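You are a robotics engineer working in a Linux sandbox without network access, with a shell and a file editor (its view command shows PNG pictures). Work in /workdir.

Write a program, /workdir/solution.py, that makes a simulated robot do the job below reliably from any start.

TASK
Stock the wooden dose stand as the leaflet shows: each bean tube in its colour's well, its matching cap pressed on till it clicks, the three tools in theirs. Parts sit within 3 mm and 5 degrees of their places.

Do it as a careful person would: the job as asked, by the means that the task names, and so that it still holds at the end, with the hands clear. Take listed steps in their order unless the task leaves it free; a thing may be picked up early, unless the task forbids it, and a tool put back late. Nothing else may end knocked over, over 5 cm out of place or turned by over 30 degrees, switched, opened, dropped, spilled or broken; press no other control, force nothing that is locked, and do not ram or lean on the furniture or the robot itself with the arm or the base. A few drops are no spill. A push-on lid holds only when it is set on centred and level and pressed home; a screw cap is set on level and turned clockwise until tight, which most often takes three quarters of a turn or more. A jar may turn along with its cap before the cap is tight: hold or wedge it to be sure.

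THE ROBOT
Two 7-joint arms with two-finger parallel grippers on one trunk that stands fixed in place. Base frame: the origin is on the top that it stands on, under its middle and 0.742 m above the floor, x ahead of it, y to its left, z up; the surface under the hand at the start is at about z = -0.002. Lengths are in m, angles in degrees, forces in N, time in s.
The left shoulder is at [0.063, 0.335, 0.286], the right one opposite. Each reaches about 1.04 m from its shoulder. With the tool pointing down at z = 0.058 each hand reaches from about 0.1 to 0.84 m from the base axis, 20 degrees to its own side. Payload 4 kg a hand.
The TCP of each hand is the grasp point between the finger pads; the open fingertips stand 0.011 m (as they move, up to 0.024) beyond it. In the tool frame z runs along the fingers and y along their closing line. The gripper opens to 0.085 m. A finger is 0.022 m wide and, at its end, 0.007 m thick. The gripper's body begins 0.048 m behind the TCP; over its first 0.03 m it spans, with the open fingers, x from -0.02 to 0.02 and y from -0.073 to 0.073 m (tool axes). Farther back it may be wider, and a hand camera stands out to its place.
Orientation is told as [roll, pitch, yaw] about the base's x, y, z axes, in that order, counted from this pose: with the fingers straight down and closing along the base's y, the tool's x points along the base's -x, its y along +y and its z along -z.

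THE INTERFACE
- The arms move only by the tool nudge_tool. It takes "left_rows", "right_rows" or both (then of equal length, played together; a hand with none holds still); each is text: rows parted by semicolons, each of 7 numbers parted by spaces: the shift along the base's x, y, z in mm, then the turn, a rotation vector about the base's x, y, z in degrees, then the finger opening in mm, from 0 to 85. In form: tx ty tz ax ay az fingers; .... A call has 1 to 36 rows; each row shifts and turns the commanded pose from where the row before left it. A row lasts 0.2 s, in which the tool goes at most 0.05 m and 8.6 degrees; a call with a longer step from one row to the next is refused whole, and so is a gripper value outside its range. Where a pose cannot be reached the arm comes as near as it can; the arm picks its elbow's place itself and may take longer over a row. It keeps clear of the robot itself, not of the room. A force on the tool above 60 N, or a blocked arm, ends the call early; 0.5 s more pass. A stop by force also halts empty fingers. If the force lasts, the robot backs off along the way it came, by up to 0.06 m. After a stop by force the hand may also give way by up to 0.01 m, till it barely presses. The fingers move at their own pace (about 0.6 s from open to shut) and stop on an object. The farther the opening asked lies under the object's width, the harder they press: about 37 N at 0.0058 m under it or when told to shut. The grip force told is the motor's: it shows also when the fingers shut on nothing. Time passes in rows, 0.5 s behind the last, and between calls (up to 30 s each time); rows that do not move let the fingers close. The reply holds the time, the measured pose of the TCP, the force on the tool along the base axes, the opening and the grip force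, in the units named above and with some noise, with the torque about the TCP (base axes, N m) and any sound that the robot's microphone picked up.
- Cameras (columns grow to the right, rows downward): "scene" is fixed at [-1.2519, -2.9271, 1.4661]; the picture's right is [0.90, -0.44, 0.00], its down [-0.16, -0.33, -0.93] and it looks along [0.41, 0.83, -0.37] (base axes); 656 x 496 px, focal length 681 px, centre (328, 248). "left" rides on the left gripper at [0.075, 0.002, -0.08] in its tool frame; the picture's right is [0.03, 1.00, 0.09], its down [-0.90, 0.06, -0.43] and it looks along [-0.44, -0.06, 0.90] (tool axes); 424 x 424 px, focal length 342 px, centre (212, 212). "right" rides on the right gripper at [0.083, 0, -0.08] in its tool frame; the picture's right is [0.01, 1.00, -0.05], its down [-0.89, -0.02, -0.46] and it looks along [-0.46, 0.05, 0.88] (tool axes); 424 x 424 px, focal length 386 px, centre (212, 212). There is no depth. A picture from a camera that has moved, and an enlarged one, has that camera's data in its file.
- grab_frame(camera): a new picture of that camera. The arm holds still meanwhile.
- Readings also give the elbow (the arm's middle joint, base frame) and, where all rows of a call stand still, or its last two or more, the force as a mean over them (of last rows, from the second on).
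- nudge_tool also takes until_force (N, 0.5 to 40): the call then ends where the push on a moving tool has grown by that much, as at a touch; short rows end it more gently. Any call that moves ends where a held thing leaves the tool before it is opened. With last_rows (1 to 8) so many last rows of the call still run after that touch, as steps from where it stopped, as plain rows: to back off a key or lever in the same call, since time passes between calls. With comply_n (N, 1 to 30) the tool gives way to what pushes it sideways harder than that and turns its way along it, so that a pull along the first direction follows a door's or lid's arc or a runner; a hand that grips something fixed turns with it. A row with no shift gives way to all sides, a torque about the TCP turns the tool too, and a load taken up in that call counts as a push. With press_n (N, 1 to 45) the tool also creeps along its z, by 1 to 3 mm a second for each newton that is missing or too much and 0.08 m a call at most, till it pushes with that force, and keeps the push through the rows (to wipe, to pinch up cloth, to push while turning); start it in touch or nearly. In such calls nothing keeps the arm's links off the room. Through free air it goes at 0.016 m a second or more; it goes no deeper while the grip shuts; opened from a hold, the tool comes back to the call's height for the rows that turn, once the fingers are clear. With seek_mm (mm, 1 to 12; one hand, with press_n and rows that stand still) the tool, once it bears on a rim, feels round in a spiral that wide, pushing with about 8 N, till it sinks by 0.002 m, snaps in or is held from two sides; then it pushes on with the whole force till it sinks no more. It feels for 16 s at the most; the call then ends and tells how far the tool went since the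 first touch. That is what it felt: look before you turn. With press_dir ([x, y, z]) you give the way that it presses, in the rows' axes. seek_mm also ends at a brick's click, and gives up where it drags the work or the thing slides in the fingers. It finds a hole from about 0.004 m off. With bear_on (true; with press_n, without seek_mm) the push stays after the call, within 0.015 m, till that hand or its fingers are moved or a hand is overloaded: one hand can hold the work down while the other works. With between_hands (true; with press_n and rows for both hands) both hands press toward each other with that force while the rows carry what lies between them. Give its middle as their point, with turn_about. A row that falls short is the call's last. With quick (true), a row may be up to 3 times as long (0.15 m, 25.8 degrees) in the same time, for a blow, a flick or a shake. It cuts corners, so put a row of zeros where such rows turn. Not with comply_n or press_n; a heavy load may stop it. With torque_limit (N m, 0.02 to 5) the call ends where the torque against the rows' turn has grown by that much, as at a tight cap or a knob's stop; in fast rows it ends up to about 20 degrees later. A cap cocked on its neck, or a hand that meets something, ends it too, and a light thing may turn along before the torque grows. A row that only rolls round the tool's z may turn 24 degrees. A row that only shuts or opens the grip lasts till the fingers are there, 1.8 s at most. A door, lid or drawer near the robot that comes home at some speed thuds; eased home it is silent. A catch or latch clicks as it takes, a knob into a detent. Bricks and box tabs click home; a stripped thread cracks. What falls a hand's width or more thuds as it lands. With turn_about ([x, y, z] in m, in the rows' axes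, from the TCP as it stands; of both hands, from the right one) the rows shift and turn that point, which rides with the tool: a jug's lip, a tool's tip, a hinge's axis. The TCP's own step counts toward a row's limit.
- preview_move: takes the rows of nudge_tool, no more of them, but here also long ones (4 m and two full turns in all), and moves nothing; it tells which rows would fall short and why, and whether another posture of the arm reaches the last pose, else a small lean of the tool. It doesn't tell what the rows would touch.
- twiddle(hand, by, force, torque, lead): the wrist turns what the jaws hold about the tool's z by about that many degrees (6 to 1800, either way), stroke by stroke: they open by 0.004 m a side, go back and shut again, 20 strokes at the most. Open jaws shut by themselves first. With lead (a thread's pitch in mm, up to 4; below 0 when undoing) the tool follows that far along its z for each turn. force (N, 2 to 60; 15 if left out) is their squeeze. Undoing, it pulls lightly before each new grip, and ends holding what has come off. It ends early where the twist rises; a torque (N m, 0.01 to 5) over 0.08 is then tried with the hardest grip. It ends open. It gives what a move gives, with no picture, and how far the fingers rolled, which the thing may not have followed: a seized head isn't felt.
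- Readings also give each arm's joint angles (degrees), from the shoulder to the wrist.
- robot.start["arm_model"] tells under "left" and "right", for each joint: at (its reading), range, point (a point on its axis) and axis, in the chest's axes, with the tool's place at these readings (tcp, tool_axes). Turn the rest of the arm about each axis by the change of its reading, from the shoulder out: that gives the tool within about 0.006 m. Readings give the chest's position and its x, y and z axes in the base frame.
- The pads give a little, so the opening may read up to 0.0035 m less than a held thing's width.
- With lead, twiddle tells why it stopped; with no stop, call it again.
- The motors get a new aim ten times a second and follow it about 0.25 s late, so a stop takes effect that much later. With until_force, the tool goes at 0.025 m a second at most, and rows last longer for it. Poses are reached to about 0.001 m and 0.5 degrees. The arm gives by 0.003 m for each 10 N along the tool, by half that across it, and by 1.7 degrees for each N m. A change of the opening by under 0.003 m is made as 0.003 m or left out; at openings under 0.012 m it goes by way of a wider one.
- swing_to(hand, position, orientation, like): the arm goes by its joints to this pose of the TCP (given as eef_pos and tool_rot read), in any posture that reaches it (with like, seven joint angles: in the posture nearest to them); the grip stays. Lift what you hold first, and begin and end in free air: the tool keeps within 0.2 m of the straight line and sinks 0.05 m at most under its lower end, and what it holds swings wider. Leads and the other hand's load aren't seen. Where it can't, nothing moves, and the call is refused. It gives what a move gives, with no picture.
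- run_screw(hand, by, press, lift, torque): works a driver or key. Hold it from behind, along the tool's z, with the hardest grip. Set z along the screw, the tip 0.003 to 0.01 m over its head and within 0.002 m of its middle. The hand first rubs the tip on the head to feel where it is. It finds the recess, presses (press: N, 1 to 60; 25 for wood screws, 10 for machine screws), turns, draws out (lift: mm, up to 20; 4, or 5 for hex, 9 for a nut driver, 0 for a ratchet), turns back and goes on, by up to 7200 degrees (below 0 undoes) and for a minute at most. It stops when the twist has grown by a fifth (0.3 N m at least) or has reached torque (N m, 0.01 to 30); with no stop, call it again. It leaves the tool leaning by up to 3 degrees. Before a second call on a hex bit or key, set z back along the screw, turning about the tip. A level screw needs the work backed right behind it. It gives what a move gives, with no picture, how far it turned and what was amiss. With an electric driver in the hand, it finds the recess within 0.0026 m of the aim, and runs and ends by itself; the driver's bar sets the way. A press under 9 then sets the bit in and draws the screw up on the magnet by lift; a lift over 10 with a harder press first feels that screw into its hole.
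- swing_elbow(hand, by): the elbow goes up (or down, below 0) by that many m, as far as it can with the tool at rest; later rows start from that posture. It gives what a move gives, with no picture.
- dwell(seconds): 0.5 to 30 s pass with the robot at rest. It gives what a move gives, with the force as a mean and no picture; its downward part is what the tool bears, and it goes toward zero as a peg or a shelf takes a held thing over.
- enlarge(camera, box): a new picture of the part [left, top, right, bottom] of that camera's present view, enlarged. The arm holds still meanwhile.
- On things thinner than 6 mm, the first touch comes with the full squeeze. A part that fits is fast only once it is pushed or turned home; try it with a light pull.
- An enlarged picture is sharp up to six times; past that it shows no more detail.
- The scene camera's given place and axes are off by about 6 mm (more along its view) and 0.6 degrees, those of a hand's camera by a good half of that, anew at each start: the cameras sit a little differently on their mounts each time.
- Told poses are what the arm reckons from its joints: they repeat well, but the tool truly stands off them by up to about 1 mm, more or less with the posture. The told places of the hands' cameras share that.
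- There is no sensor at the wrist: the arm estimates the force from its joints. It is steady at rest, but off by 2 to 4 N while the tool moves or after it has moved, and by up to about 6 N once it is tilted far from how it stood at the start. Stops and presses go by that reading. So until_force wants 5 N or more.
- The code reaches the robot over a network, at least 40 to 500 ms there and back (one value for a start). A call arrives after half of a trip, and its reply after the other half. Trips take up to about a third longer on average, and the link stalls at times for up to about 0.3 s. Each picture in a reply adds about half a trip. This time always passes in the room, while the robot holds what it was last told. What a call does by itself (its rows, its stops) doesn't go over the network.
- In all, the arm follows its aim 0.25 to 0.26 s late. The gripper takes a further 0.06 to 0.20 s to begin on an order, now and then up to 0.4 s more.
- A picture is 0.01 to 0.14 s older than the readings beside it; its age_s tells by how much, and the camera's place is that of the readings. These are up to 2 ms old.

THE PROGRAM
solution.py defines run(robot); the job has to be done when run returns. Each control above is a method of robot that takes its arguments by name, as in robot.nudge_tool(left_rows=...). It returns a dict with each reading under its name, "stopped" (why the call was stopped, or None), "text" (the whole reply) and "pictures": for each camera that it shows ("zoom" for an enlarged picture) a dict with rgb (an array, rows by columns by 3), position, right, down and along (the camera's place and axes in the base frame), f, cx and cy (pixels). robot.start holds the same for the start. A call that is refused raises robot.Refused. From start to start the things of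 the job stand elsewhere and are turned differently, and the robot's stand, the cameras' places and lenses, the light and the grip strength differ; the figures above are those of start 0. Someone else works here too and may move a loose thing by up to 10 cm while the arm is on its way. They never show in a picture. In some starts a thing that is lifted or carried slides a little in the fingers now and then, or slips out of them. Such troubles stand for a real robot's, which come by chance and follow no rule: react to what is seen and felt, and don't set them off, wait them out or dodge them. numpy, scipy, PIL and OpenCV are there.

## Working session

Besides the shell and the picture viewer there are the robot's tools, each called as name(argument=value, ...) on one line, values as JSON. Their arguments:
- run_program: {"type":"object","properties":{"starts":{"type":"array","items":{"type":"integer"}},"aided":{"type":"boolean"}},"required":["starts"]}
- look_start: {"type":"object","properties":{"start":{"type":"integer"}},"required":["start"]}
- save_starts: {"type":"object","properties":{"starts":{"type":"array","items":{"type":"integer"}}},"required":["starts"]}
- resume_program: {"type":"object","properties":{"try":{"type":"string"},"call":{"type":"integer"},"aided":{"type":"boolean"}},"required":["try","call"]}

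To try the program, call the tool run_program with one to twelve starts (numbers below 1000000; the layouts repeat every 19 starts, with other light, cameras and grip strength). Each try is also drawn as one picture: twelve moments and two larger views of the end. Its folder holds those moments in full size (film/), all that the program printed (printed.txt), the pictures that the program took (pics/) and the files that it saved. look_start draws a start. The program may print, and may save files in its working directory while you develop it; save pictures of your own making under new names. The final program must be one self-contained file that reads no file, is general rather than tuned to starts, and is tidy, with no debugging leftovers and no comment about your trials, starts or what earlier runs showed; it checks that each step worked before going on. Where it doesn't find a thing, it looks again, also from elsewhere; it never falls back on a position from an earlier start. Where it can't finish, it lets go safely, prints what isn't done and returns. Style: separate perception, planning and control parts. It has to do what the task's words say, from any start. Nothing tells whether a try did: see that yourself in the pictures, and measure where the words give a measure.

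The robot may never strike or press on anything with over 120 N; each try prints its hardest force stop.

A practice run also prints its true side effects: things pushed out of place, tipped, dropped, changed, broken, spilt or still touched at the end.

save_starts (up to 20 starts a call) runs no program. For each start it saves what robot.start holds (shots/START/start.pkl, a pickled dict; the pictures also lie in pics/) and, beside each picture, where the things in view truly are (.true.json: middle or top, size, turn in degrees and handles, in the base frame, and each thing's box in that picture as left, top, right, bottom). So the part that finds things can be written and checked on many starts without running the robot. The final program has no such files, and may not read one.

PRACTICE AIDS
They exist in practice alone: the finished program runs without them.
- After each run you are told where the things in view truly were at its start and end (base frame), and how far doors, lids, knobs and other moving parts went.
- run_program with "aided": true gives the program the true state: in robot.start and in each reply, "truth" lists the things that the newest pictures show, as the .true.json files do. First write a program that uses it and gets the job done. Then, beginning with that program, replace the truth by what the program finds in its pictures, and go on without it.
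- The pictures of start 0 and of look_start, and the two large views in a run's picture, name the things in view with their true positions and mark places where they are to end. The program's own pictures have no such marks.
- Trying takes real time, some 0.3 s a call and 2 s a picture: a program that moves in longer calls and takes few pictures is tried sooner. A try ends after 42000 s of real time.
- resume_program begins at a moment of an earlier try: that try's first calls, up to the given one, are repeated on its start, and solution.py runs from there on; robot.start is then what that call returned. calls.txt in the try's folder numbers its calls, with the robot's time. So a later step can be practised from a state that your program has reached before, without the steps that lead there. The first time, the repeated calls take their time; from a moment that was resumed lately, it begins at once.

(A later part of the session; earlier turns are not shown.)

View /workdir/dev/s.png

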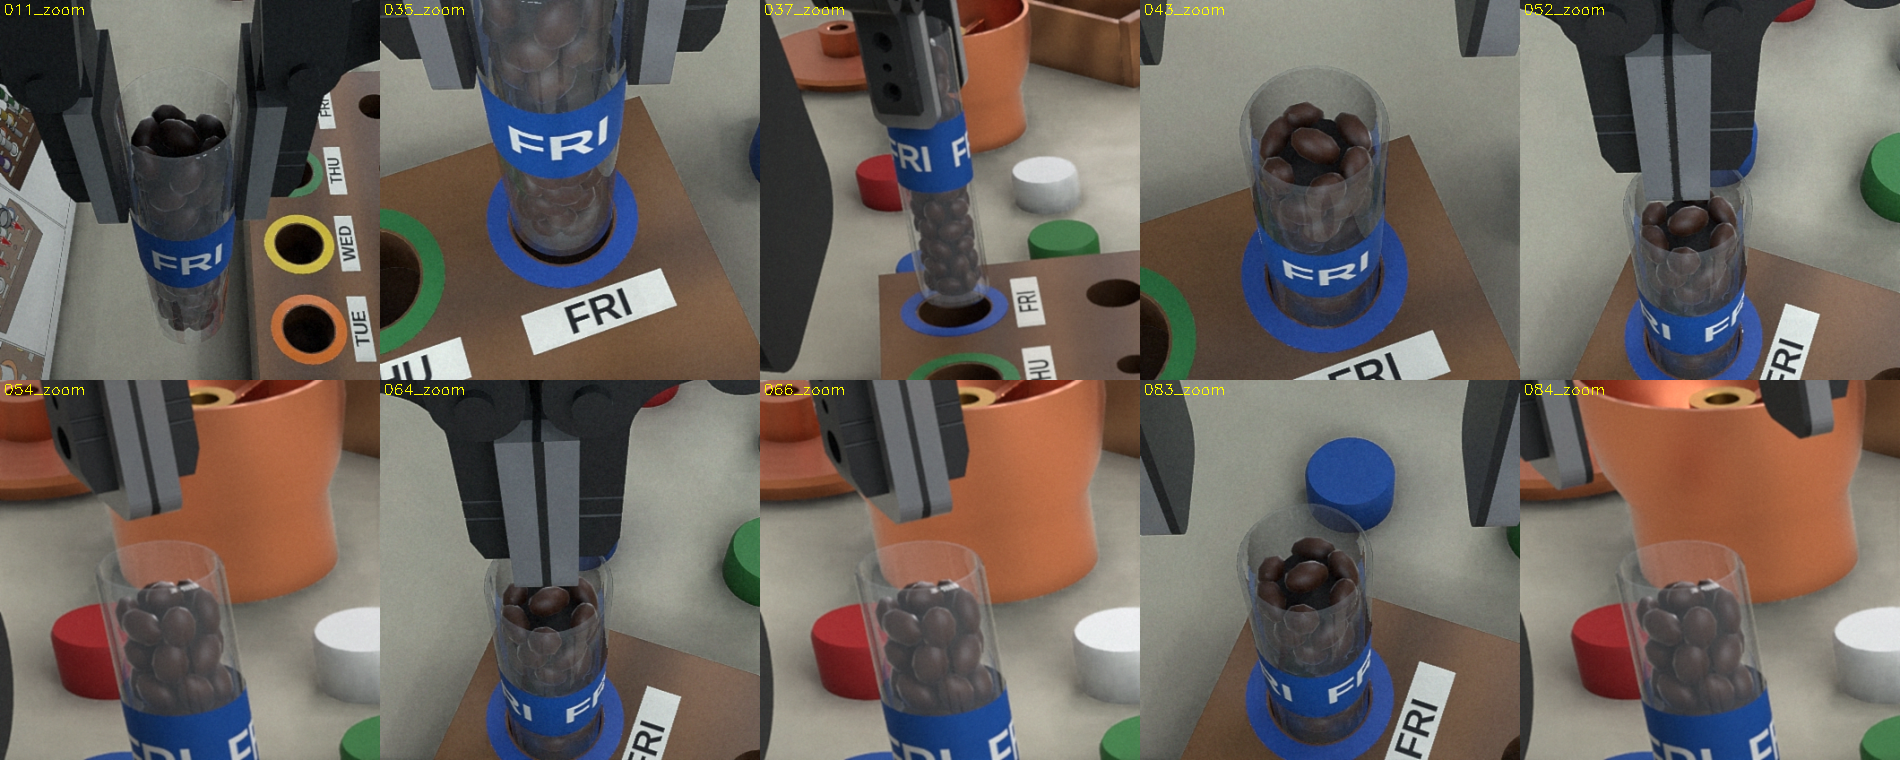

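```bash
cd /workdir
python3 - <<'E'
import pickle,numpy as np,glob
A=np.array([[pickle.load(open(f,'rb'))[h+'_joint angles'] for h in('left','right')] for f in glob.glob('shots/*/start.pkl')])
print(A.min(0),A.max(0),sep='\n')
E
mkdir -p src; cat > src/10_geometry.py <<'E'
"""Stock the dose stand with its bean tubes, their caps and the three tools.

The file has five parts: geometry and the shapes of the kit, perception, planning, control, and
the job that ties them together. Lengths are in metres and angles in radians; poses are 4 x 4
matrices in the base frame, and most functions take stacks of them.
"""
import itertools
from dataclasses import dataclass, field, replace
from functools import cached_property, lru_cache

import cv2
import numpy as np
from scipy import ndimage
from scipy.optimize import least_squares, linear_sum_assignment
from scipy.spatial import cKDTree
from scipy.spatial.transform import Rotation

# ==================================================================================================
# Geometry
# ==================================================================================================

MM = 0.001
DEG = np.pi / 180
UP = np.array([0.0, 0.0, 1.0])
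FINGERS_DOWN = np.diag([-1.0, 1.0, -1.0])
HANDS = ("left", "right")


def norm(vectors):
    return np.sqrt(dot(vectors, vectors))


def dot(first, second):
    return np.einsum("...i,...i->...", first, second)


def unit(vectors):
    return vectors / np.maximum(norm(vectors), 1e-9)[..., None]


def wrap(angle):
    return (angle + np.pi) % (2 * np.pi) - np.pi


def heading(angle):
    """The level unit vector at this angle from the base's x."""
    return np.stack([np.cos(angle), np.sin(angle), np.zeros_like(angle)], axis=-1)


def bearing(vectors):
    return np.arctan2(vectors[..., 1], vectors[..., 0])


def angle_between(first, second):
    return np.arccos(np.clip(dot(unit(first), unit(second)), -1, 1))


def lattice(*axes):
    """All combinations of the given values, one to a row."""
    return np.stack(np.meshgrid(*axes, indexing="ij"), axis=-1).reshape(-1, len(axes))


def frame(rotation=np.eye(3), position=(0.0, 0.0, 0.0)):
    position = np.asarray(position, float)
    pose = np.zeros(np.broadcast_shapes(rotation.shape[:-2], position.shape[:-1]) + (4, 4))
    pose[..., :3, :3] = rotation
    pose[..., :3, 3] = position
    pose[..., 3, 3] = 1
    return pose


def turned(yaw, pitch=0.0):
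    """The rotation by a pitch about y and then a yaw about z."""
    yaw, pitch = np.broadcast_arrays(yaw, pitch)
    angles = np.stack([pitch, yaw], axis=-1).reshape(-1, 2)
    return Rotation.from_euler("yz", angles).as_matrix().reshape(yaw.shape + (3, 3))


def tool_pose(position, yaw, tilt=0.0):
    """A tool pose with a level closing line; the camera looks along the heading of the yaw."""
    return frame(turned(yaw, tilt) @ FINGERS_DOWN, position)


def yaw_and_tilt(pose):
    yaw = bearing(pose[..., :3, 1]) - np.pi / 2
    fingers = pose[..., :3, 2]
    return yaw, np.arctan2(-dot(fingers, heading(yaw)), -fingers[..., 2])


def shifted(pose, shift):
    return frame(position=shift) @ pose


def transform(pose, points):
    return points @ np.swapaxes(pose[..., :3, :3], -1, -2) + pose[..., None, :3, 3]


def rotation_between(start, end):
    """The rotation vector, in base axes, that turns one pose into the other."""
    return Rotation.from_matrix(end[:3, :3] @ start[:3, :3].T).as_rotvec()


@dataclass
class Rod:
    """A solid cylinder between two points."""
    start: np.ndarray
    end: np.ndarray
    radius: float

    def distance(self, points):
        axis = unit(self.end - self.start)
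        offset = points - (self.start + self.end) / 2
        along = offset @ axis
        across = np.sqrt(np.maximum(dot(offset, offset) - along ** 2, 0)) - self.radius
        beyond = np.abs(along) - norm(self.end - self.start) / 2
        return (np.hypot(np.maximum(across, 0), np.maximum(beyond, 0))
                + np.minimum(np.maximum(across, beyond), 0))


@dataclass
class Block:
    """A solid box between two corners, given in the frame of its pose."""
    pose: np.ndarray
    low: tuple
    high: tuple

    def distance(self, points):
        local = (points - self.pose[:3, 3]) @ self.pose[:3, :3]
        beyond = np.maximum(np.subtract(self.low, local), np.subtract(local, self.high))
        return norm(np.maximum(beyond, 0)) + np.minimum(beyond.max(axis=-1), 0)

    def points(self, step=np.inf):
        """Points on the surface, at most this far apart; by default the corners."""
        counts = np.maximum(np.ceil(np.subtract(self.high, self.low) / step), 1).astype(int)
        share = lattice(*(np.linspace(0, 1, count + 1) for count in counts))
        share = share[((share == 0) | (share == 1)).any(axis=1)]
        return transform(self.pose, self.low + share * np.subtract(self.high, self.low))


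class Cloud:
    """Things of unknown shape, as the points that they fill."""

    def __init__(self, points, radius):
        self.tree = cKDTree(points)
        self.radius = radius

    def distance(self, points):
        return self.tree.query(points, distance_upper_bound=0.12)[0] - self.radius


def finger_reach(opening):
    """How far the fingertips stand beyond the TCP; they swing forward on links as they shut."""
    return np.sqrt(0.0571 ** 2 - (opening / 2 - 0.0049) ** 2) - 0.0327


def finger_blocks(opening):
    """The pads, finger ends and links of both fingers, in the tool frame."""
    tip, pad = finger_reach(opening), opening / 2
    knuckle, root = np.array([0, pad + 0.031, tip - 0.045]), np.array([0, 0.070, -0.070])
    link = unit(root - knuckle)
    link_pose = frame(np.column_stack([[1, 0, 0], link, np.cross([1, 0, 0], link)]), knuckle)
    blocks = []
    for side in (frame(), frame(turned(np.pi))):
        blocks += [
            Block(side, (-0.011, pad, tip - 0.007), (0.011, pad + 0.0075, tip)),
            Block(side, (-0.0115, pad, tip - 0.040), (0.0115, pad + 0.0145, tip - 0.007)),
            Block(side, (-0.018, pad, tip - 0.060), (0.018, pad + 0.028, tip - 0.041)),
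            Block(side @ link_pose, (-0.016, 0, -0.014), (0.016, norm(root - knuckle), 0)),
        ]
    return blocks


E
cat > src/30_planning.py <<'E'
# ==================================================================================================
# Planning
# ==================================================================================================

FULL_OPENING = 0.085
ROW_SHIFT = 0.042
ROW_TURN = 8 * DEG

MAST = (
    Rod(np.zeros(3), 0.085 * UP, 0.052),
    Block(frame(), (-0.12, -0.026, 0.08), (0.072, 0.036, 0.105)),
    Rod(np.array([-0.005, 0.0, 0.1]), np.array([-0.2, 0.01, 0.78]), 0.025),
)


@dataclass
class Hull:
    """Balls in the tool frame that stand for the hand and for what it holds."""
    centres: np.ndarray
    radii: np.ndarray

    def __add__(self, other):
        return Hull(np.vstack([self.centres, other.centres]), np.hstack([self.radii, other.radii]))

    @staticmethod
    def around(points, radius):
        return Hull(points, np.full(len(points), radius))


@lru_cache(maxsize=None)
def hand_hull(opening):
    tool = frame()
    palm = Block(tool, (-0.02, -0.04, -0.1), (0.02, 0.04, -0.048))
    connector = Block(tool, (-0.055, -0.02, -0.125), (-0.03, 0.02, -0.082))
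    camera = Block(tool, (0.063, -0.024, -0.12), (0.106, 0.024, -0.076))
    wrist_camera = Block(tool, (0.04, -0.046, -0.175), (0.08, 0.046, -0.13))
    hull = Hull.around(np.outer([-0.125, -0.15, -0.18, -0.21, -0.24], UP), 0.048)
    hull += Hull.around(np.outer([-0.275, -0.31], UP), 0.062)
    for block in (palm, connector, camera, wrist_camera):
        hull += Hull.around(block.points(0.025), 5 * MM)
    for block, step in zip(finger_blocks(opening), itertools.cycle((0.008, 0.017, 0.02, 0.02))):
        hull += Hull.around(block.points(step), step / 8)
    return hull


def clearance(points, radii, obstacles):
    """The least gap between any ball and any obstacle, for each stack of balls."""
    return np.min([(obstacle.distance(points) - radii).min(axis=-1) for obstacle in obstacles], 0)


class Reach:
    """What one arm can do with its elbow up."""

    def __init__(self, model, chest):
        joints = np.array(model["point"]) + chest
        self.foot = joints[0] * (1, 1, 0)
        self.shoulder = self.foot + joints[1, 2] * UP
        self.upper_arm = norm(joints[3] - joints[1])
        self.forearm = norm(joints[5] - joints[3])
        self.hand = norm(np.array(model["tcp"]) + chest - joints[5])
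        self.limits = np.array(model["range"])[:, 1] * DEG
        self.roll_sign = np.sign(np.dot(model["axis"][6], model["tool_axes"][2]))
        self.column = (Rod(self.foot, self.shoulder, 0.05),
                       Rod(self.shoulder - 0.07 * UP, self.shoulder + 0.05 * UP, 0.07),
                       Block(frame(position=self.foot), (-0.05, -0.05, 0), (0.05, 0.05, 0.002)))

    def wrist(self, poses):
        return poses[..., :3, 3] - self.hand * poses[..., :3, 2]

    def elbow(self, poses):
        line = self.wrist(poses) - self.shoulder
        span = norm(line)
        along = (span ** 2 + self.upper_arm ** 2 - self.forearm ** 2) / (2 * span)
        rise = np.sqrt(np.maximum(self.upper_arm ** 2 - along ** 2, 0))
        line = unit(line)
        return (self.shoulder + along[..., None] * line
                + rise[..., None] * unit(UP - line[..., 2:] * line))

    def slack(self, poses):
        """The angle left before a joint comes near its end or the wrist near its straight pose."""
        wrist, elbow, fingers = self.wrist(poses), self.elbow(poses), poses[..., :3, 2]
        line = wrist - self.shoulder
        cosine = dot(line, line) - self.upper_arm ** 2 - self.forearm ** 2
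        elbow_bend = np.arccos(np.clip(cosine / (2 * self.upper_arm * self.forearm), -1, 1))
        wrist_bend = angle_between(wrist - elbow, fingers)
        wrist_axis = np.cross(wrist - elbow, fingers)
        return np.min([
            self.limits[3] - 2 * DEG - elbow_bend, elbow_bend - 25 * DEG,
            self.limits[5] - 5 * DEG - wrist_bend, wrist_bend - 14 * DEG,
            135 * DEG - angle_between(wrist_axis, np.cross(UP, line)),
            self.limits[6] - 12 * DEG - angle_between(-wrist_axis, poses[..., :3, 1]),
            angle_between(line, UP) - 20 * DEG], axis=0)

    def clearance(self, poses, hull, obstacles):
        """The least gap of the hand, its load and the forearm to the obstacles."""
        wrist, elbow = self.wrist(poses)[..., None, :], self.elbow(poses)[..., None, :]
        forearm = wrist + np.linspace(0.2, 1, 5)[:, None] * (elbow - wrist)
        hand = clearance(transform(poses, hull.centres), hull.radii, [*obstacles, *self.column])
        return np.minimum(hand, clearance(forearm, 0.06, obstacles))

    def body(self, pose, elbow):
        """The arm as an obstacle to the other one."""
        wrist, fingers = self.wrist(pose), pose[:3, 2]
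        return [*self.column, Rod(self.shoulder, elbow, 0.08), Rod(elbow, wrist, 0.08),
                Rod(wrist - 0.06 * fingers, pose[:3, 3] + 0.03 * fingers, 0.08),
                Block(pose, (0, -0.06, -0.19), (0.12, 0.06, -0.06))]

    def coordinates(self, pose, roll=np.pi):
        """Bearing and radius of the wrist, height of the TCP, roll (nearest to this) and tilt."""
        offset = self.wrist(pose) - self.foot
        yaw, tilt = yaw_and_tilt(pose)
        roll = roll + wrap(yaw - bearing(offset) - roll)
        return np.stack([bearing(offset), norm(offset[..., :2]), pose[..., 2, 3], roll, tilt], -1)

    def pose(self, coordinates):
        direction, radius, height, roll, tilt = np.moveaxis(coordinates, -1, 0)
        pose = tool_pose(self.foot + radius[..., None] * heading(direction), direction + roll, tilt)
        pose[..., :2, 3] += self.hand * pose[..., :2, 2]
        pose[..., 2, 3] = height
        return pose

    def sweep(self, corners):
        """Poses a row apart along a polygon in the arm's coordinates, eased in and out."""
        poses = []
        for start, end in zip(corners, corners[1:]):
            fine = self.pose(np.linspace(start, end, 9))
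            rows = 8 * max(max(norm(b[:3, 3] - a[:3, 3]) / ROW_SHIFT,
                               norm(rotation_between(a, b)) / ROW_TURN)
                           for a, b in zip(fine, fine[1:]))
            if rows > 0.01 or not poses:
                poses.extend(self.pose(start + eased(rows)[:, None] * (end - start)))
        return np.array(poses)


def eased(rows):
    """Shares of a way that is so many full rows long, with a half step at either end."""
    steps = np.r_[0.5, np.ones(max(int(np.ceil(rows)) - 1, 0)), 0.5]
    return np.cumsum(steps) / steps.sum()


def plan_route(reach, start, goal, hull, obstacles):
    """Poses that lead clear of everything between two sets of arm coordinates, or None."""
    ends = reach.pose(np.array([start, goal]))
    end_gaps = reach.clearance(ends, hull, obstacles)
    least_slack = min(0.0, reach.slack(ends).min() - 2 * DEG)

    def is_free(poses):
        if reach.slack(poses).min() < least_slack:
            return False
        away = norm(poses[:, None, :2, 3] - ends[:, :2, 3])
        wanted = np.minimum((end_gaps - 2 * MM + 0.15 * away).min(axis=1), 12 * MM)
        return np.all(reach.clearance(poses, hull, obstacles) >= wanted)

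    def raised(coordinates, height):
        return np.r_[coordinates[:2], max(coordinates[2], height), coordinates[3:]]

    middle, folded = (start + goal) / 2, 0.28
    detours = ([], [np.r_[middle[0], folded, middle[2:]]], [np.r_[start[:3], goal[3:]]],
               [np.r_[goal[:3], start[3:]]], [np.r_[goal[0], start[1], middle[2:]]],
               [np.r_[start[0], goal[1], middle[2:]]],
               [np.r_[start[0], folded, start[2:]], np.r_[goal[0], folded, goal[2:]]])
    inward = -np.sign(reach.foot[1]) * 40 * DEG
    detours += ([np.r_[inward, 0.33, start[2:]], np.r_[inward, 0.33, goal[2:]]],)
    lowest = max(start[2], goal[2])
    for lifts in ((0.0, 0.03, 0.06), (0.1, 0.15, 0.2, 0.26)):
        for detour, lift in itertools.product(detours, lifts):
            corners = [raised(corner, lowest + lift) for corner in (start, *detour, goal)]
            poses = reach.sweep([start, *corners, goal])
            if is_free(poses):
                return poses
    return None


E
cat > src/40_control.py <<'E'
# ==================================================================================================
# Control
# ==================================================================================================

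class Setback(Exception):
    """A step did not work out; the job looks again and tries anew."""


class Link:
    """The robot with its latest readings."""

    def __init__(self, robot):
        self.robot = robot
        self.readings = robot.start

    def call(self, control, **arguments):
        try:
            reply = getattr(self.robot, control)(**arguments)
        except self.robot.Refused as refusal:
            raise Setback(f"{control} was refused: {refusal}") from refusal
        if "time_s" in reply:
            self.readings = reply
        return reply


class Arm:
    """Moves one arm and its fingers."""

    MAX_ROWS = 36

    def __init__(self, link, name):
        self.link = link
        self.name = name
        start = link.robot.start
        self.reach = Reach(start["arm_model"][name], np.array(start["chest position"]))
        self.aim = self.pose
        self.opening = FULL_OPENING

    def read(self, reading):
        return np.array(self.link.readings[f"{self.name}_{reading}"], float)

    @property
    def pose(self):
        rotation = Rotation.from_euler("xyz", self.read("tool_rot"), degrees=True).as_matrix()
        return frame(rotation @ FINGERS_DOWN, self.read("eef_pos"))

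    @property
    def coordinates(self):
        roll = np.pi - self.reach.roll_sign * self.read("joint angles")[6] * DEG
        return self.reach.coordinates(self.aim, roll)

    def rows(self, poses):
        steps = [[*(end[:3, 3] - start[:3, 3]) / MM, *rotation_between(start, end) / DEG,
                  self.opening / MM] for start, end in zip([self.aim, *poses], poses)]
        return ";".join(" ".join(f"{value:.4f}" for value in step) for step in steps)

    def follow(self, poses, **options):
        """Goes through poses a row apart; returns why it stopped early, or None."""
        for first in range(0, len(poses), self.MAX_ROWS):
            batch = poses[first:first + self.MAX_ROWS]
            reply = self.link.call("nudge_tool", **{f"{self.name}_rows": self.rows(batch)},
                                   **options)
            stop = reply["stopped"] or ("out of reach" if "out of reach" in reply["text"] else None)
            self.aim = self.pose if stop else batch[-1]
            if stop:
                return stop
        return None

    def rest(self, rows=2):
        return self.follow([self.aim] * rows)

    def raise_elbow(self):
        """The plans count on an elbow that is up, but it drifts sideways as the hand turns."""
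        if norm(self.read("elbow") - self.reach.elbow(self.pose)) > 0.045:
            self.link.call("swing_elbow", hand=self.name, by=0.2)
            self.aim = self.pose


E
cat > dev/survey_run.py <<'E'
import sys,pickle,time
def run(robot):
    sys.stdout=open('log.txt','w',buffering=1)
    t0=time.time()
    link=Link(robot); arms={h:Arm(link,h) for h in HANDS}; out=[]; truth={}
    def go(a,pose):
        s=a.follow(a.reach.sweep([a.coordinates,a.reach.coordinates(pose)]))
        e=norm(a.read("elbow") - a.reach.elbow(a.pose)); a.raise_elbow()
        print(a.name,pose[:3,3].round(2),'slack %.0f elbow %.3f %.3f'%(a.reach.slack(pose)/DEG,e,norm(a.read("elbow") - a.reach.elbow(a.pose))),a.read('joint angles'),s)
    def look(a,settle=False):
        for i in range(6 if settle else 1):
            if settle: print('   ',link.readings['time_s'],((a.pose-a.aim)[:3,3]*1000).round(1),(rotation_between(a.aim,a.pose)/DEG).round(2))
            a.rest(1)
        ps=[]
        for box in ([0,0,424,424],[0,0,212,212],[212,0,424,212],[0,212,212,424],[212,212,424,424]):
            r=robot.enlarge(camera=a.name,box=box); ps.append(r['pictures']['zoom'])
            for t in r['truth']: truth[(t['name'],round(t['centre'][0]*100),round(t['centre'][1]*100))]=t
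        out.append(dict(hand=a.name,pose=a.pose,pics=ps))
    park={h:tool_pose([0.31,s*0.28,0.40],s*90*DEG) for h,s in zip(HANDS,(1,-1))}
    for h in ('right','left'):
        a=arms[h]; c=a.coordinates; c2=c.copy(); c2[2]=0.38; print(a.follow(a.reach.sweep([c,c2])))
        go(a,park[h])
    for h,s in zip(HANDS,(1,-1)):
        a=arms[h]
        for i,(x,y,z,yaw,tilt) in enumerate([(0.38,0.20,0.42,15,8),(0.45,0.17,0.42,90,8),(0.24,0.14,0.42,90,8),(0.35,0.24,0.42,180,8),(0.59,0.24,0.40,180,5),(0.38,0.18,0.42,265,8),
                (0.31,0.0,0.24,270,0),(0.30,0.0,0.24,180,-15),(0.31,0.0,0.24,90,15),(0.32,0.0,0.24,0,0)]):
            go(a,tool_pose([x,s*y,z],s*yaw*DEG,tilt*DEG)); look(a,i==7)
        go(a,park[h])
    pickle.dump(dict(start=robot.start,views=out,truth=list(truth.values())),open('survey.pkl','wb'))
    print('real',time.time()-t0)
E
cat src/10_geometry.py src/30_planning.py src/40_control.py dev/survey_run.py > solution.py
```

```text
[[-127.5  -46.5  -75.5   77.4  -45.2   65.7 -168.8]
 [ -11.5   11.7  -47.9   74.9   -1.    70.8  133.7]]
[[ 56.9  41.5 114.7 124.7  22.  100.3 165.2]
 [ 47.5  32.7   2.9  91.9  24.6  84.9 146.3]]
```

run_program(starts=[5], aided=true)

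```text
start 5: the program ran to its end; ended at 145 s after 166 calls; force stops 0; side effects: none; picture: runs/008_start5/film.png
truly, at the start (base frame, m): bean tube middle [0.176, 0.106, 0.05], turned 133.0 degrees; bean tube middle [0.649, 0.242, 0.05], turned 85.0 degrees; bean tube middle [0.429, 0.094, 0.05], turned -48.0 degrees; bean tube middle [0.579, 0.247, 0.05], turned -91.0 degrees; bean tube middle [0.197, 0.432, 0.05], turned -110.0 degrees; bean tube middle [0.2, 0.275, 0.05], turned -5.0 degrees; bean tube middle [0.483, 0.21, 0.05], turned 129.0 degrees; bean mister middle [0.384, 0.334, 0.045], turned 124.0 degrees; grinder brush middle [0.495, 0.281, 0.059], turned 74.0 degrees; dosing funnel middle [0.432, 0.401, 0.023], turned 156.0 degrees; tube cap middle [0.472, -0.313, 0.007], turned -149.0 degrees; tube cap middle [0.265, -0.185, 0.007], turned -70.0 degrees; tube cap middle [0.277, -0.235, 0.007], turned -151.0 degrees; tube cap middle [0.03, -0.118, 0.007], turned -63.0 degrees; tube cap middle [0.43, -0.102, 0.007], turned -122.0 degrees; tube holder middle [0.385, 0.307, 0.01], turned -89.0 degrees
truly, at the end (base frame, m): bean tube middle [0.176, 0.106, 0.05], turned 133.0 degrees; bean tube middle [0.649, 0.242, 0.05], turned 85.0 degrees; bean tube middle [0.429, 0.094, 0.05], turned -48.0 degrees; bean tube middle [0.579, 0.247, 0.05], turned -91.0 degrees; bean tube middle [0.197, 0.432, 0.05], turned -110.0 degrees; bean tube middle [0.2, 0.275, 0.05], turned -5.0 degrees; bean tube middle [0.483, 0.21, 0.05], turned 129.0 degrees; bean mister middle [0.384, 0.334, 0.045], turned 124.0 degrees; grinder brush middle [0.495, 0.281, 0.059], turned 74.0 degrees; dosing funnel middle [0.432, 0.401, 0.023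], turned 156.0 degrees; tube cap middle [0.472, -0.313, 0.007], turned -149.0 degrees; tube cap middle [0.265, -0.185, 0.007], turned -70.0 degrees; tube cap middle [0.277, -0.235, 0.007], turned -151.0 degrees; tube cap middle [0.03, -0.118, 0.007], turned -63.0 degrees; tube cap middle [0.43, -0.102, 0.007], turned -122.0 degrees; tube cap middle [0.095, -0.169, 0.007], turned -58.0 degrees
```

```bash
cd /workdir; R=$(ls -d runs/* | tail -1); cut -c1-220 $R/log.txt; df -h . | tail -1; du -sh $R
```

```text
None
right [ 0.31 -0.28  0.4 ] slack 11 elbow 0.019 0.019 [23.8 -8.7 10.2 97.2  1.6 91.2 76.5] None
None
left [0.31 0.28 0.4 ] slack 11 elbow 0.159 0.049 [-114.7   10.5 -133.5   95.6    7.6   91.6   70.8] None
left [0.38 0.2  0.42] slack 11 elbow 0.076 0.049 [-138.3  -11.  -145.3   75.6   -9.4  102.4  156.5] None
left [0.45 0.17 0.42] slack 19 elbow 0.071 0.045 [-148.4  -14.3 -154.1   70.7  -14.3   95.5   82.1] None
left [0.24 0.14 0.42] slack 8 elbow 0.024 0.024 [-112.1   11.6 -154.5   95.5   -0.8   89.4   47.5] None
left [0.35 0.24 0.42] slack 11 elbow 0.010 0.010 [-128.9    6.9 -149.3   91.8    6.1   86.7  -20.3] None
left [0.59 0.24 0.4 ] slack 17 elbow 0.078 0.063 [-157.9  -30.7 -148.2   50.9  -16.1   96.9    2.6] None
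left [0.38 0.18 0.42] slack 14 elbow 0.081 0.051 [-121.2  -10.3 -140.9   76.9    1.2   97.3 -105.1] None
left [0.31 0.   0.24] slack 20 elbow 0.069 0.032 [-121.1  -18.5 -167.3   97.4   -4.4   64.7 -134.9] None
left [0.3  0.   0.24] slack 36 elbow 0.079 0.054 [-123.   -25.4 -158.7   89.9  -18.5   79.   -31.1] None
    62.0 [0. 0. 0.] [0. 0. 0.]
    62.9 [-0.1  0.  -0.1] [0. 0. 0.]
    63.8 [-0.1  0.  -0.1] [0. 0. 0.]
    64.6 [-0.1  0.  -0.1] [0. 0. 0.]
    65.5 [-0.1  0.  -0.1] [0. 0. 0.]
    66.3 [-0.1  0.  -0.1] [0. 0. 0.]
left [0.31 0.   0.24] slack 34 elbow 0.051 0.051 [-113.6  -12.9 -150.   108.6  -22.6   52.7   64.8] None
left [0.32 0.   0.24] slack 35 elbow 0.064 0.027 [-125.   -19.2 -170.9   96.1   -3.5   65.2  135.3] None
left [0.31 0.28 0.4 ] slack 11 elbow 0.039 0.039 [-120.6    9.7 -137.6   95.9    6.7   91.5   72.7] None
right [ 0.38 -0.2   0.42] slack 11 elbow 0.003 0.003 [ 25.2   8.9   9.1  76.4  -5.7 101.4 148. ] None
right [ 0.45 -0.17  0.42] slack 19 elbow 0.019 0.019 [ 31.5  13.2  20.4  71.8 -12.3  94.4  77.2] None
right [ 0.24 -0.14  0.42] slack 8 elbow 0.020 0.020 [ 49.4 -11.5   7.5  96.3  -4.2  89.7  47.9] None
right [ 0.35 -0.24  0.42] slack 11 elbow 0.014 0.014 [ 29.5  -7.    8.2  92.7   3.9  87.1 -21.4] None
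right [ 0.59 -0.24  0.4 ] slack 17 elbow 0.021 0.021 [17.7 28.5 16.1 52.5 -7.4 94.8 -4.8] None
right [ 0.38 -0.18  0.42] slack 14 elbow 0.014 0.014 [  52.3    7.4   25.1   78.8    4.5   97.2 -112. ] None
right [ 0.31 -0.    0.24] slack 20 elbow 0.027 0.027 [  66.8   18.4   18.8   98.    -6.5   64.9 -136.2] None
right [ 0.3  -0.    0.24] slack 36 elbow 0.012 0.012 [ 44.1  24.5  -2.6  90.   -9.8  76.3 -43.2] None
    122.7 [-0.2  0.   0.2] [-0.19 -0.1   0.15]
    123.6 [-0.2  0.2  0. ] [-0.19 -0.1  -0.05]
    124.5 [-0.2  0.2  0.1] [-0.19 -0.1  -0.05]
    125.4 [-0.2  0.2  0.1] [-0.19 -0.1  -0.05]
    126.2 [-0.2  0.2  0.1] [-0.19 -0.1  -0.05]
    127.1 [-0.2  0.2  0.1] [-0.19 -0.1  -0.05]
right [ 0.31 -0.    0.24] slack 34 elbow 0.034 0.034 [ 26.5  12.6 -22.2 108.7  -6.8  48.5  46.4] None
right [ 0.32 -0.    0.24] slack 35 elbow 0.076 0.044 [ 36.6  20.5 -20.6  95.7   7.8  65.4 120.5] None
right [ 0.31 -0.28  0.4 ] slack 11 elbow 0.005 0.005 [10.9 -8.3  0.2 96.9 -0.2 91.2 79.2] None
real 92.61253905296326
/dev/vda        252G  1.6G   80G   2% /
79M	runs/008_start5
```

```bash
cd /workdir; python3 - <<'E'
import re
def sub(f,a,b):
    s=open(f).read(); assert a in s,a; open(f,'w').write(s.replace(a,b))
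sub('src/40_control.py','''        if norm(self.read("elbow") - self.reach.elbow(self.pose)) > 0.045:
            self.link.call("swing_elbow", hand=self.name, by=0.2)
            self.aim = self.pose
''','''        joints = self.read("joint angles")
        if norm(self.read("elbow") - self.reach.elbow(self.aim)) < 0.05 and abs(joints[2]) < 45:
            return
        joints[:3] = self.reach.shoulder_angles(self.aim) / DEG
        angles = Rotation.from_matrix(self.aim[:3, :3] @ FINGERS_DOWN).as_euler("xyz", degrees=True)
        self.link.call("swing_to", hand=self.name, position=self.aim[:3, 3].tolist(),
                       orientation=angles.tolist(), like=joints.tolist())
        self.rest(1)
        self.aim = self.pose
''')
sub('src/30_planning.py','''    def slack(self''','''    def shoulder_angles(self, pose):
        direction, upper_arm = bearing(self.wrist(pose) - self.foot), self.elbow(pose) - self.shoulder
        lean = np.arctan2(upper_arm @ heading(direction), upper_arm[2])
        return np.array([self.swivel_sign * direction, lean, 0.0])

    def slack(self''')
sub('src/30_planning.py','''        self.roll_sign =''','''        self.swivel_sign = np.sign(model["axis"][0][2])
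        self.roll_sign =''')
sub('dev/survey_run.py','look(a,i==7)','look(a)')
sub('dev/survey_run.py','''        go(a,park[h])
    for h,s''','''        if h=='left': go(a,tool_pose([0.30,0.16,0.39],90*DEG))
        go(a,park[h])
    for h,s''')
E
cat > dev/ed.py <<'E'
import glob
def sub(a,b,f=None):
    fs=[x for x in ([f] if f else sorted(glob.glob('/workdir/src/*.py'))) if a in open(x).read()]
    assert len(fs)==1 and open(fs[0]).read().count(a)==1,('no unique match',a[:80],fs)
    s=open(fs[0]).read(); open(fs[0],'w').write(s.replace(a,b))
def between(a,b,new,f=None):
    """replace from start marker a (inclusive) to marker b (exclusive)"""
    fs=[x for x in ([f] if f else sorted(glob.glob('/workdir/src/*.py'))) if a in open(x).read()]
    assert len(fs)==1 and open(fs[0]).read().count(a)==1,('no unique match',a[:80],fs)
    s=open(fs[0]).read(); i=s.index(a); j=s.index(b,i+len(a)) if b else len(s)
    open(fs[0],'w').write(s[:i]+new+s[j:])
E
cat src/10_geometry.py src/30_planning.py src/40_control.py dev/survey_run.py > solution.py
```

```text
(no output)
```

run_program(starts=[5,6,11,0,4,12,14,16], aided=true)

```text
start 5: the program ran to its end; ended at 145 s after 155 calls; force stops 0; side effects: none; picture: runs/009_start5/film.png
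truly, at the start (base frame, m): bean tube middle [0.176, 0.106, 0.05], turned 133.0 degrees; bean tube middle [0.649, 0.242, 0.05], turned 85.0 degrees; bean tube middle [0.429, 0.094, 0.05], turned -48.0 degrees; bean tube middle [0.579, 0.247, 0.05], turned -91.0 degrees; bean tube middle [0.197, 0.432, 0.05], turned -110.0 degrees; bean tube middle [0.2, 0.275, 0.05], turned -5.0 degrees; bean tube middle [0.483, 0.21, 0.05], turned 129.0 degrees; bean mister middle [0.384, 0.334, 0.045], turned 124.0 degrees; grinder brush middle [0.495, 0.281, 0.059], turned 74.0 degrees; dosing funnel middle [0.432, 0.401, 0.023], turned 156.0 degrees; tube cap middle [0.472, -0.313, 0.007], turned -149.0 degrees; tube cap middle [0.265, -0.185, 0.007], turned -70.0 degrees; tube cap middle [0.277, -0.235, 0.007], turned -151.0 degrees; tube cap middle [0.03, -0.118, 0.007], turned -63.0 degrees; tube cap middle [0.43, -0.102, 0.007], turned -122.0 degrees; tube holder middle [0.385, 0.307, 0.01], turned -89.0 degrees
truly, at the end (base frame, m): bean tube middle [0.176, 0.106, 0.05], turned 133.0 degrees; bean tube middle [0.649, 0.242, 0.05], turned 85.0 degrees; bean tube middle [0.429, 0.094, 0.05], turned -48.0 degrees; bean tube middle [0.579, 0.247, 0.05], turned -91.0 degrees; bean tube middle [0.197, 0.432, 0.05], turned -110.0 degrees; bean tube middle [0.2, 0.275, 0.05], turned -5.0 degrees; bean tube middle [0.483, 0.21, 0.05], turned 129.0 degrees; bean mister middle [0.384, 0.334, 0.045], turned 124.0 degrees; grinder brush middle [0.495, 0.281, 0.059], turned 74.0 degrees; dosing funnel middle [0.432, 0.401, 0.023], turned 156.0 degrees; tube cap middle [0.472, -0.313, 0.007], turned -149.0 degrees; tube cap middle [0.265, -0.185, 0.007], turned -70.0 degrees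; tube cap middle [0.277, -0.235, 0.007], turned -151.0 degrees; tube cap middle [0.03, -0.118, 0.007], turned -63.0 degrees; tube cap middle [0.43, -0.102, 0.007], turned -122.0 degrees; tube cap middle [0.095, -0.169, 0.007], turned -58.0 degrees

start 6: the program ran to its end; ended at 111 s after 151 calls; force stops 0; side effects: none; picture: runs/009_start6/film.png
truly, at the start (base frame, m): bean tube middle [0.473, -0.031, 0.046], turned 180.0 degrees; bean tube middle [0.447, 0.189, 0.046], turned 31.0 degrees; bean tube middle [0.241, 0.172, 0.046], turned -30.0 degrees; bean tube middle [0.186, 0.181, 0.046], turned -173.0 degrees; grinder brush middle [0.492, 0.327, 0.054], turned -131.0 degrees; tube cap middle [0.251, -0.113, 0.005], turned 50.0 degrees; tube cap middle [0.46, -0.218, 0.005], turned -60.0 degrees; tube cap middle [0.259, -0.168, 0.005], turned 95.0 degrees; tube cap middle [0.373, -0.136, 0.005], turned 0.0 degrees; tube cap middle [0.462, -0.105, 0.005], turned 64.0 degrees; dose stand middle [0.354, 0.081, 0.017], turned -84.0 degrees; leaflet middle [0.626, 0.067, 0.138], turned -79.0 degrees; tube holder middle [0.389, 0.361, 0.008], turned -94.0 degrees; copper hopper middle [0.398, -0.286, 0.029], turned -80.0 degrees
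truly, at the end (base frame, m): bean tube middle [0.473, -0.031, 0.046], turned 180.0 degrees; bean tube middle [0.447, 0.189, 0.046], turned 31.0 degrees; bean tube middle [0.241, 0.172, 0.046], turned -30.0 degrees; bean tube middle [0.186, 0.181, 0.046], turned -173.0 degrees; grinder brush middle [0.492, 0.327, 0.054], turned -131.0 degrees; tube cap middle [0.46, -0.218, 0.005], turned -60.0 degrees; tube cap middle [0.259, -0.168, 0.005], turned 95.0 degrees; copper hopper middle [0.398, -0.286, 0.029], turned -80.0 degrees; tube holder middle [0.389, 0.361, 0.008], turned -94.0 degrees; dose stand middle [0.354, 0.081, 0.017], turned -84.0 degrees; mill drawer middle [0.324, -0.496, 0.015], turned -77.0 degrees

start 11: the program ran to its end; ended at 117 s after 155 calls; force stops 0; side effects: none; picture: runs/009_start11/film.png
truly, at the start (base frame, m): bean tube middle [0.111, 0.234, 0.045], turned -77.0 degrees; bean tube middle [0.195, 0.062, 0.045], turned 158.0 degrees; bean tube middle [0.501, 0.383, 0.045], turned 117.0 degrees; bean tube middle [0.23, 0.24, 0.045], turned 4.0 degrees; bean tube middle [0.637, 0.352, 0.045], turned 123.0 degrees; bean tube middle [0.13, 0.076, 0.045], turned -88.0 degrees; bean tube middle [0.234, 0.344, 0.045], turned 36.0 degrees; bean mister middle [0.424, 0.31, 0.04], turned -90.0 degrees; grinder brush middle [0.52, 0.231, 0.054], turned -7.0 degrees; dosing funnel middle [0.447, 0.096, 0.018], turned -46.0 degrees; tube cap middle [0.036, -0.211, 0.001], turned 10.0 degrees; tube cap middle [0.166, 0.013, 0.001], turned -70.0 degrees; tube cap middle [0.343, -0.187, 0.001], turned -46.0 degrees; tube cap middle [0.272, -0.242, 0.001], turned 90.0 degrees; tube cap middle [0.394, -0.328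, 0.001], turned -179.0 degrees; tube cap middle [0.42, -0.218, 0.001], turned -87.0 degrees
truly, at the end (base frame, m): bean tube middle [0.111, 0.234, 0.045], turned -77.0 degrees; bean tube middle [0.195, 0.062, 0.045], turned 158.0 degrees; bean tube middle [0.501, 0.383, 0.045], turned 117.0 degrees; bean tube middle [0.23, 0.24, 0.045], turned 4.0 degrees; bean tube middle [0.637, 0.352, 0.045], turned 123.0 degrees; bean tube middle [0.13, 0.076, 0.045], turned -88.0 degrees; bean tube middle [0.234, 0.344, 0.045], turned 36.0 degrees; bean mister middle [0.424, 0.31, 0.04], turned -90.0 degrees; grinder brush middle [0.52, 0.231, 0.054], turned -7.0 degrees; dosing funnel middle [0.447, 0.096, 0.018], turned -46.0 degrees; tube cap middle [0.036, -0.211, 0.001], turned 10.0 degrees; tube cap middle [0.166, 0.013, 0.001], turned -70.0 degrees; tube cap middle [0.343, -0.187, 0.001], turned -46.0 degrees; tube cap middle [0.272, -0.242, 0.001], turned 90.0 degrees; tube cap middle [0.394, -0.328, 0.001], turned -179.0 degrees; tube cap middle [0.42, -0.218, 0.001], turned -87.0 degrees

start 0: the program ran to its end; ended at 101 s after 151 calls; force stops 0; side effects: none; picture: runs/009_start0/film.png
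truly, at the start (base frame, m): bean tube middle [0.084, 0.156, 0.049], turned -40.0 degrees; bean tube middle [0.433, 0.103, 0.049], turned -127.0 degrees; bean tube middle [0.144, 0.103, 0.049], turned -107.0 degrees; bean tube middle [0.337, 0.326, 0.049], turned -142.0 degrees; bean tube middle [0.407, 0.047, 0.049], turned 66.0 degrees; bean tube middle [0.401, 0.341, 0.049], turned -41.0 degrees; bean tube middle [0.15, 0.225, 0.049], turned -94.0 degrees; bean mister middle [0.366, 0.229, 0.044], turned -144.0 degrees; grinder brush middle [0.469, 0.169, 0.057], turned -82.0 degrees; dosing funnel middle [0.586, 0.17, 0.022], turned -14.0 degrees; tube cap middle [0.198, 0.021, 0.007], turned -38.0 degrees; tube cap middle [0.287, -0.25, 0.007], turned 60.0 degrees; tube cap middle [0.348, -0.235, 0.007], turned 13.0 degrees; tube cap middle [0.091, -0.079, 0.007], turned 115.0 degrees; tube cap middle [0.288, -0.322, 0.007], turned -112.0 degrees; dose stand middle [0.305, -0.037, 0.019], turned -90.0 degrees
truly, at the end (base frame, m): bean tube middle [0.084, 0.156, 0.049], turned -40.0 degrees; bean tube middle [0.433, 0.103, 0.049], turned -127.0 degrees; bean tube middle [0.144, 0.103, 0.049], turned -107.0 degrees; bean tube middle [0.337, 0.326, 0.049], turned -142.0 degrees; bean tube middle [0.407, 0.047, 0.049], turned 66.0 degrees; bean tube middle [0.401, 0.341, 0.049], turned -41.0 degrees; bean tube middle [0.15, 0.225, 0.049], turned -94.0 degrees; bean mister middle [0.366, 0.229, 0.044], turned -144.0 degrees; grinder brush middle [0.469, 0.169, 0.057], turned -82.0 degrees; dosing funnel middle [0.586, 0.17, 0.022], turned -14.0 degrees; tube cap middle [0.363, -0.341, 0.007], turned -143.0 degrees; tube cap middle [0.198, 0.021, 0.007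], turned -38.0 degrees; tube cap middle [0.287, -0.25, 0.007], turned 60.0 degrees; tube cap middle [0.348, -0.235, 0.007], turned 13.0 degrees; tube cap middle [0.091, -0.079, 0.007], turned 115.0 degrees; tube cap middle [0.288, -0.322, 0.007], turned -112.0 degrees

start 4: the program ran to its end; ended at 122 s after 153 calls; force stops 0; side effects: none; picture: runs/009_start4/film.png
truly, at the start (base frame, m): bean tube middle [0.323, 0.225, 0.048], turned -53.0 degrees; bean tube middle [0.16, 0.376, 0.048], turned -97.0 degrees; bean tube middle [0.438, 0.064, 0.048], turned -176.0 degrees; bean tube middle [0.425, 0.334, 0.054], turned -133.0 degrees; bean tube middle [0.519, 0.406, 0.048], turned -176.0 degrees; bean tube middle [0.149, 0.295, 0.048], turned -176.0 degrees; bean tube middle [0.439, 0.419, 0.048], turned -5.0 degrees; bean mister middle [0.372, 0.334, 0.044], turned -141.0 degrees; grinder brush middle [0.477, 0.28, 0.057], turned -13.0 degrees; dosing funnel middle [0.342, 0.402, 0.022], turned 142.0 degrees; tube cap middle [0.172, -0.023, 0.007], turned 26.0 degrees; tube cap middle [0.429, -0.044, 0.007], turned -36.0 degrees; tube cap middle [0.368, -0.185, 0.007], turned -56.0 degrees; tube cap middle [0.288, -0.142, 0.007], turned -108.0 degrees; tube cap middle [0.211, -0.16, 0.007], turned -162.0 degrees; tube cap middle [0.523, -0.265, 0.007], turned -36.0 degrees
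truly, at the end (base frame, m): bean tube middle [0.323, 0.225, 0.048], turned -53.0 degrees; bean tube middle [0.16, 0.376, 0.048], turned -97.0 degrees; bean tube middle [0.438, 0.064, 0.048], turned -176.0 degrees; bean tube middle [0.425, 0.334, 0.054], turned -133.0 degrees; bean tube middle [0.519, 0.406, 0.048], turned -176.0 degrees; bean tube middle [0.149, 0.295, 0.048], turned -176.0 degrees; bean tube middle [0.439, 0.419, 0.048], turned -5.0 degrees; bean mister middle [0.372, 0.334, 0.044], turned -141.0 degrees; grinder brush middle [0.477, 0.28, 0.057], turned -13.0 degrees; dosing funnel middle [0.342, 0.402, 0.022], turned 142.0 degrees; tube cap middle [0.172, -0.023, 0.007], turned 26.0 degrees; tube cap middle [0.429, -0.044, 0.007], turned -36.0 degrees; tube cap middle [0.368, -0.185, 0.007], turned -56.0 degrees; tube cap middle [0.288, -0.142, 0.007], turned -108.0 degrees; tube cap middle [0.211, -0.16, 0.007], turned -162.0 degrees; tube cap middle [0.523, -0.265, 0.007], turned -36.0 degrees

start 12: the program ran to its end; ended at 141 s after 157 calls; force stops 0; side effects: none; picture: runs/009_start12/film.png
truly, at the start (base frame, m): bean tube middle [0.347, 0.308, 0.041], turned -1.0 degrees; bean tube middle [0.391, 0.094, 0.041], turned 177.0 degrees; bean tube middle [0.412, 0.02, 0.041], turned -42.0 degrees; bean tube middle [0.153, 0.083, 0.041], turned -95.0 degrees; bean mister middle [0.362, 0.209, 0.037], turned 152.0 degrees; grinder brush middle [0.461, 0.147, 0.05], turned 23.0 degrees; dosing funnel middle [0.576, 0.165, 0.016], turned 42.0 degrees; tube cap middle [0.176, -0.3, 0.0], turned 178.0 degrees; tube cap middle [0.352, -0.242, 0.0], turned -121.0 degrees; tube cap middle [0.276, -0.3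, 0.0], turned 121.0 degrees; tube holder middle [0.36, 0.183, 0.004], turned -95.0 degrees; leaflet middle [0.534, -0.12, 0.128], turned -95.0 degrees; dose stand middle [0.262, -0.046, 0.012], turned -93.0 degrees; copper hopper middle [0.268, -0.435, 0.027], turned -100.0 degrees
truly, at the end (base frame, m): bean tube middle [0.347, 0.308, 0.041], turned -1.0 degrees; bean tube middle [0.391, 0.094, 0.041], turned 177.0 degrees; bean tube middle [0.412, 0.02, 0.041], turned -42.0 degrees; bean tube middle [0.153, 0.083, 0.041], turned -95.0 degrees; bean mister middle [0.362, 0.209, 0.037], turned 152.0 degrees; grinder brush middle [0.461, 0.147, 0.05], turned 23.0 degrees; dosing funnel middle [0.576, 0.165, 0.016], turned 42.0 degrees; tube cap middle [0.176, -0.3, 0.0], turned 178.0 degrees; tube cap middle [0.352, -0.242, 0.0], turned -121.0 degrees; tube cap middle [0.131, -0.274, 0.0], turned 3.0 degrees; tube cap middle [0.276, -0.3, 0.0], turned 121.0 degrees; tube cap middle [0.321, -0.354, 0.0], turned -47.0 degrees; copper hopper middle [0.268, -0.435, 0.027], turned -100.0 degrees; tube holder middle [0.36, 0.183, 0.004], turned -95.0 degrees; leaflet middle [0.534, -0.12, 0.128], turned -95.0 degrees

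start 14: the program ran to its end; ended at 147 s after 155 calls; force stops 0; side effects: none; picture: runs/009_start14/film.png
truly, at the start (base frame, m): bean tube middle [0.531, 0.31, 0.049], turned 111.0 degrees; bean tube middle [0.12, 0.113, 0.049], turned 106.0 degrees; bean tube middle [0.472, 0.335, 0.049], turned -146.0 degrees; bean tube middle [0.509, 0.119, 0.049], turned 19.0 degrees; bean mister middle [0.447, 0.252, 0.045], turned -14.0 degrees; grinder brush middle [0.551, 0.188, 0.058], turned 161.0 degrees; dosing funnel middle [0.495, 0.051, 0.022], turned -164.0 degrees; tube cap middle [0.292, -0.29, 0.006], turned 142.0 degrees; tube cap middle [0.474, -0.125, 0.006], turned 89.0 degrees; tube cap middle [0.502, -0.396, 0.006], turned -28.0 degrees; tube cap middle [0.292, -0.23, 0.006], turned 107.0 degrees; leaflet middle [0.633, -0.067, 0.122], turned -93.0 degrees; dose stand middle [0.37, -0.041, 0.019], turned -93.0 degrees; tube holder middle [0.444, 0.225, 0.01], turned -96.0 degrees; copper hopper middle [0.387, -0.391, 0.029], turned -51.0 degrees; hopper lid middle [0.448, -0.492, 0.009], turned -66.0 degrees
truly, at the end (base frame, m): bean tube middle [0.531, 0.31, 0.049], turned 111.0 degrees; bean tube middle [0.247, 0.021, 0.049], turned 74.0 degrees; bean tube middle [0.12, 0.113, 0.049], turned 106.0 degrees; bean tube middle [0.472, 0.335, 0.049], turned -146.0 degrees; bean tube middle [0.509, 0.119, 0.049], turned 19.0 degrees; bean mister middle [0.447, 0.252, 0.045], turned -14.0 degrees; grinder brush middle [0.551, 0.188, 0.058], turned 161.0 degrees; dosing funnel middle [0.495, 0.051, 0.022], turned -164.0 degrees; tube cap middle [0.292, -0.29, 0.006], turned 142.0 degrees; tube cap middle [0.474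, -0.125, 0.006], turned 89.0 degrees; tube cap middle [0.404, -0.3, 0.006], turned -138.0 degrees; tube cap middle [0.106, -0.249, 0.006], turned -154.0 degrees; tube cap middle [0.502, -0.396, 0.006], turned -28.0 degrees; tube cap middle [0.292, -0.23, 0.006], turned 107.0 degrees; copper hopper middle [0.387, -0.391, 0.029], turned -51.0 degrees; tube holder middle [0.444, 0.225, 0.01], turned -96.0 degrees

start 16: the program ran to its end; ended at 200 s after 153 calls; force stops 0; side effects: none; picture: runs/009_start16/film.png
truly, at the start (base frame, m): bean tube middle [0.423, 0.023, 0.047], turned -18.0 degrees; bean tube middle [0.153, 0.178, 0.047], turned 33.0 degrees; bean tube middle [0.559, 0.189, 0.047], turned 133.0 degrees; bean tube middle [0.213, 0.359, 0.047], turned 31.0 degrees; bean tube middle [0.425, 0.128, 0.047], turned -37.0 degrees; bean tube middle [0.079, 0.251, 0.047], turned -158.0 degrees; bean tube middle [0.268, 0.361, 0.047], turned -136.0 degrees; bean mister middle [0.39, 0.26, 0.043], turned -144.0 degrees; grinder brush middle [0.499, 0.201, 0.056], turned 72.0 degrees; dosing funnel middle [0.592, 0.308, 0.02], turned 123.0 degrees; tube cap middle [0.213, -0.22, 0.004], turned 168.0 degrees; tube cap middle [0.375, -0.371, 0.004], turned 113.0 degrees; tube cap middle [0.403, -0.178, 0.004], turned 27.0 degrees; tube cap middle [0.168, 0.04, 0.004], turned -169.0 degrees; leaflet middle [0.574, -0.092, 0.138], turned -96.0 degrees; dose stand middle [0.291, -0.019, 0.017], turned -100.0 degrees
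truly, at the end (base frame, m): bean tube middle [0.423, 0.023, 0.047], turned -18.0 degrees; bean tube middle [0.153, 0.178, 0.047], turned 33.0 degrees; bean tube middle [0.559, 0.189, 0.047], turned 133.0 degrees; bean tube middle [0.213, 0.359, 0.047], turned 31.0 degrees; bean tube middle [0.425, 0.128, 0.047], turned -37.0 degrees; bean tube middle [0.079, 0.251, 0.047], turned -158.0 degrees; bean tube middle [0.268, 0.361, 0.047], turned -136.0 degrees; bean mister middle [0.39, 0.26, 0.043], turned -144.0 degrees; grinder brush middle [0.499, 0.201, 0.056], turned 72.0 degrees; dosing funnel middle [0.592, 0.308, 0.02], turned 123.0 degrees; tube cap middle [0.213, -0.22, 0.004], turned 168.0 degrees; tube cap middle [0.267, -0.309, 0.004], turned -9.0 degrees; tube cap middle [0.142, -0.252, 0.004], turned 99.0 degrees; tube cap middle [0.375, -0.371, 0.004], turned 113.0 degrees; tube cap middle [0.403, -0.178, 0.004], turned 27.0 degrees; tube cap middle [0.168, 0.04, 0.004], turned -169.0 degrees
```

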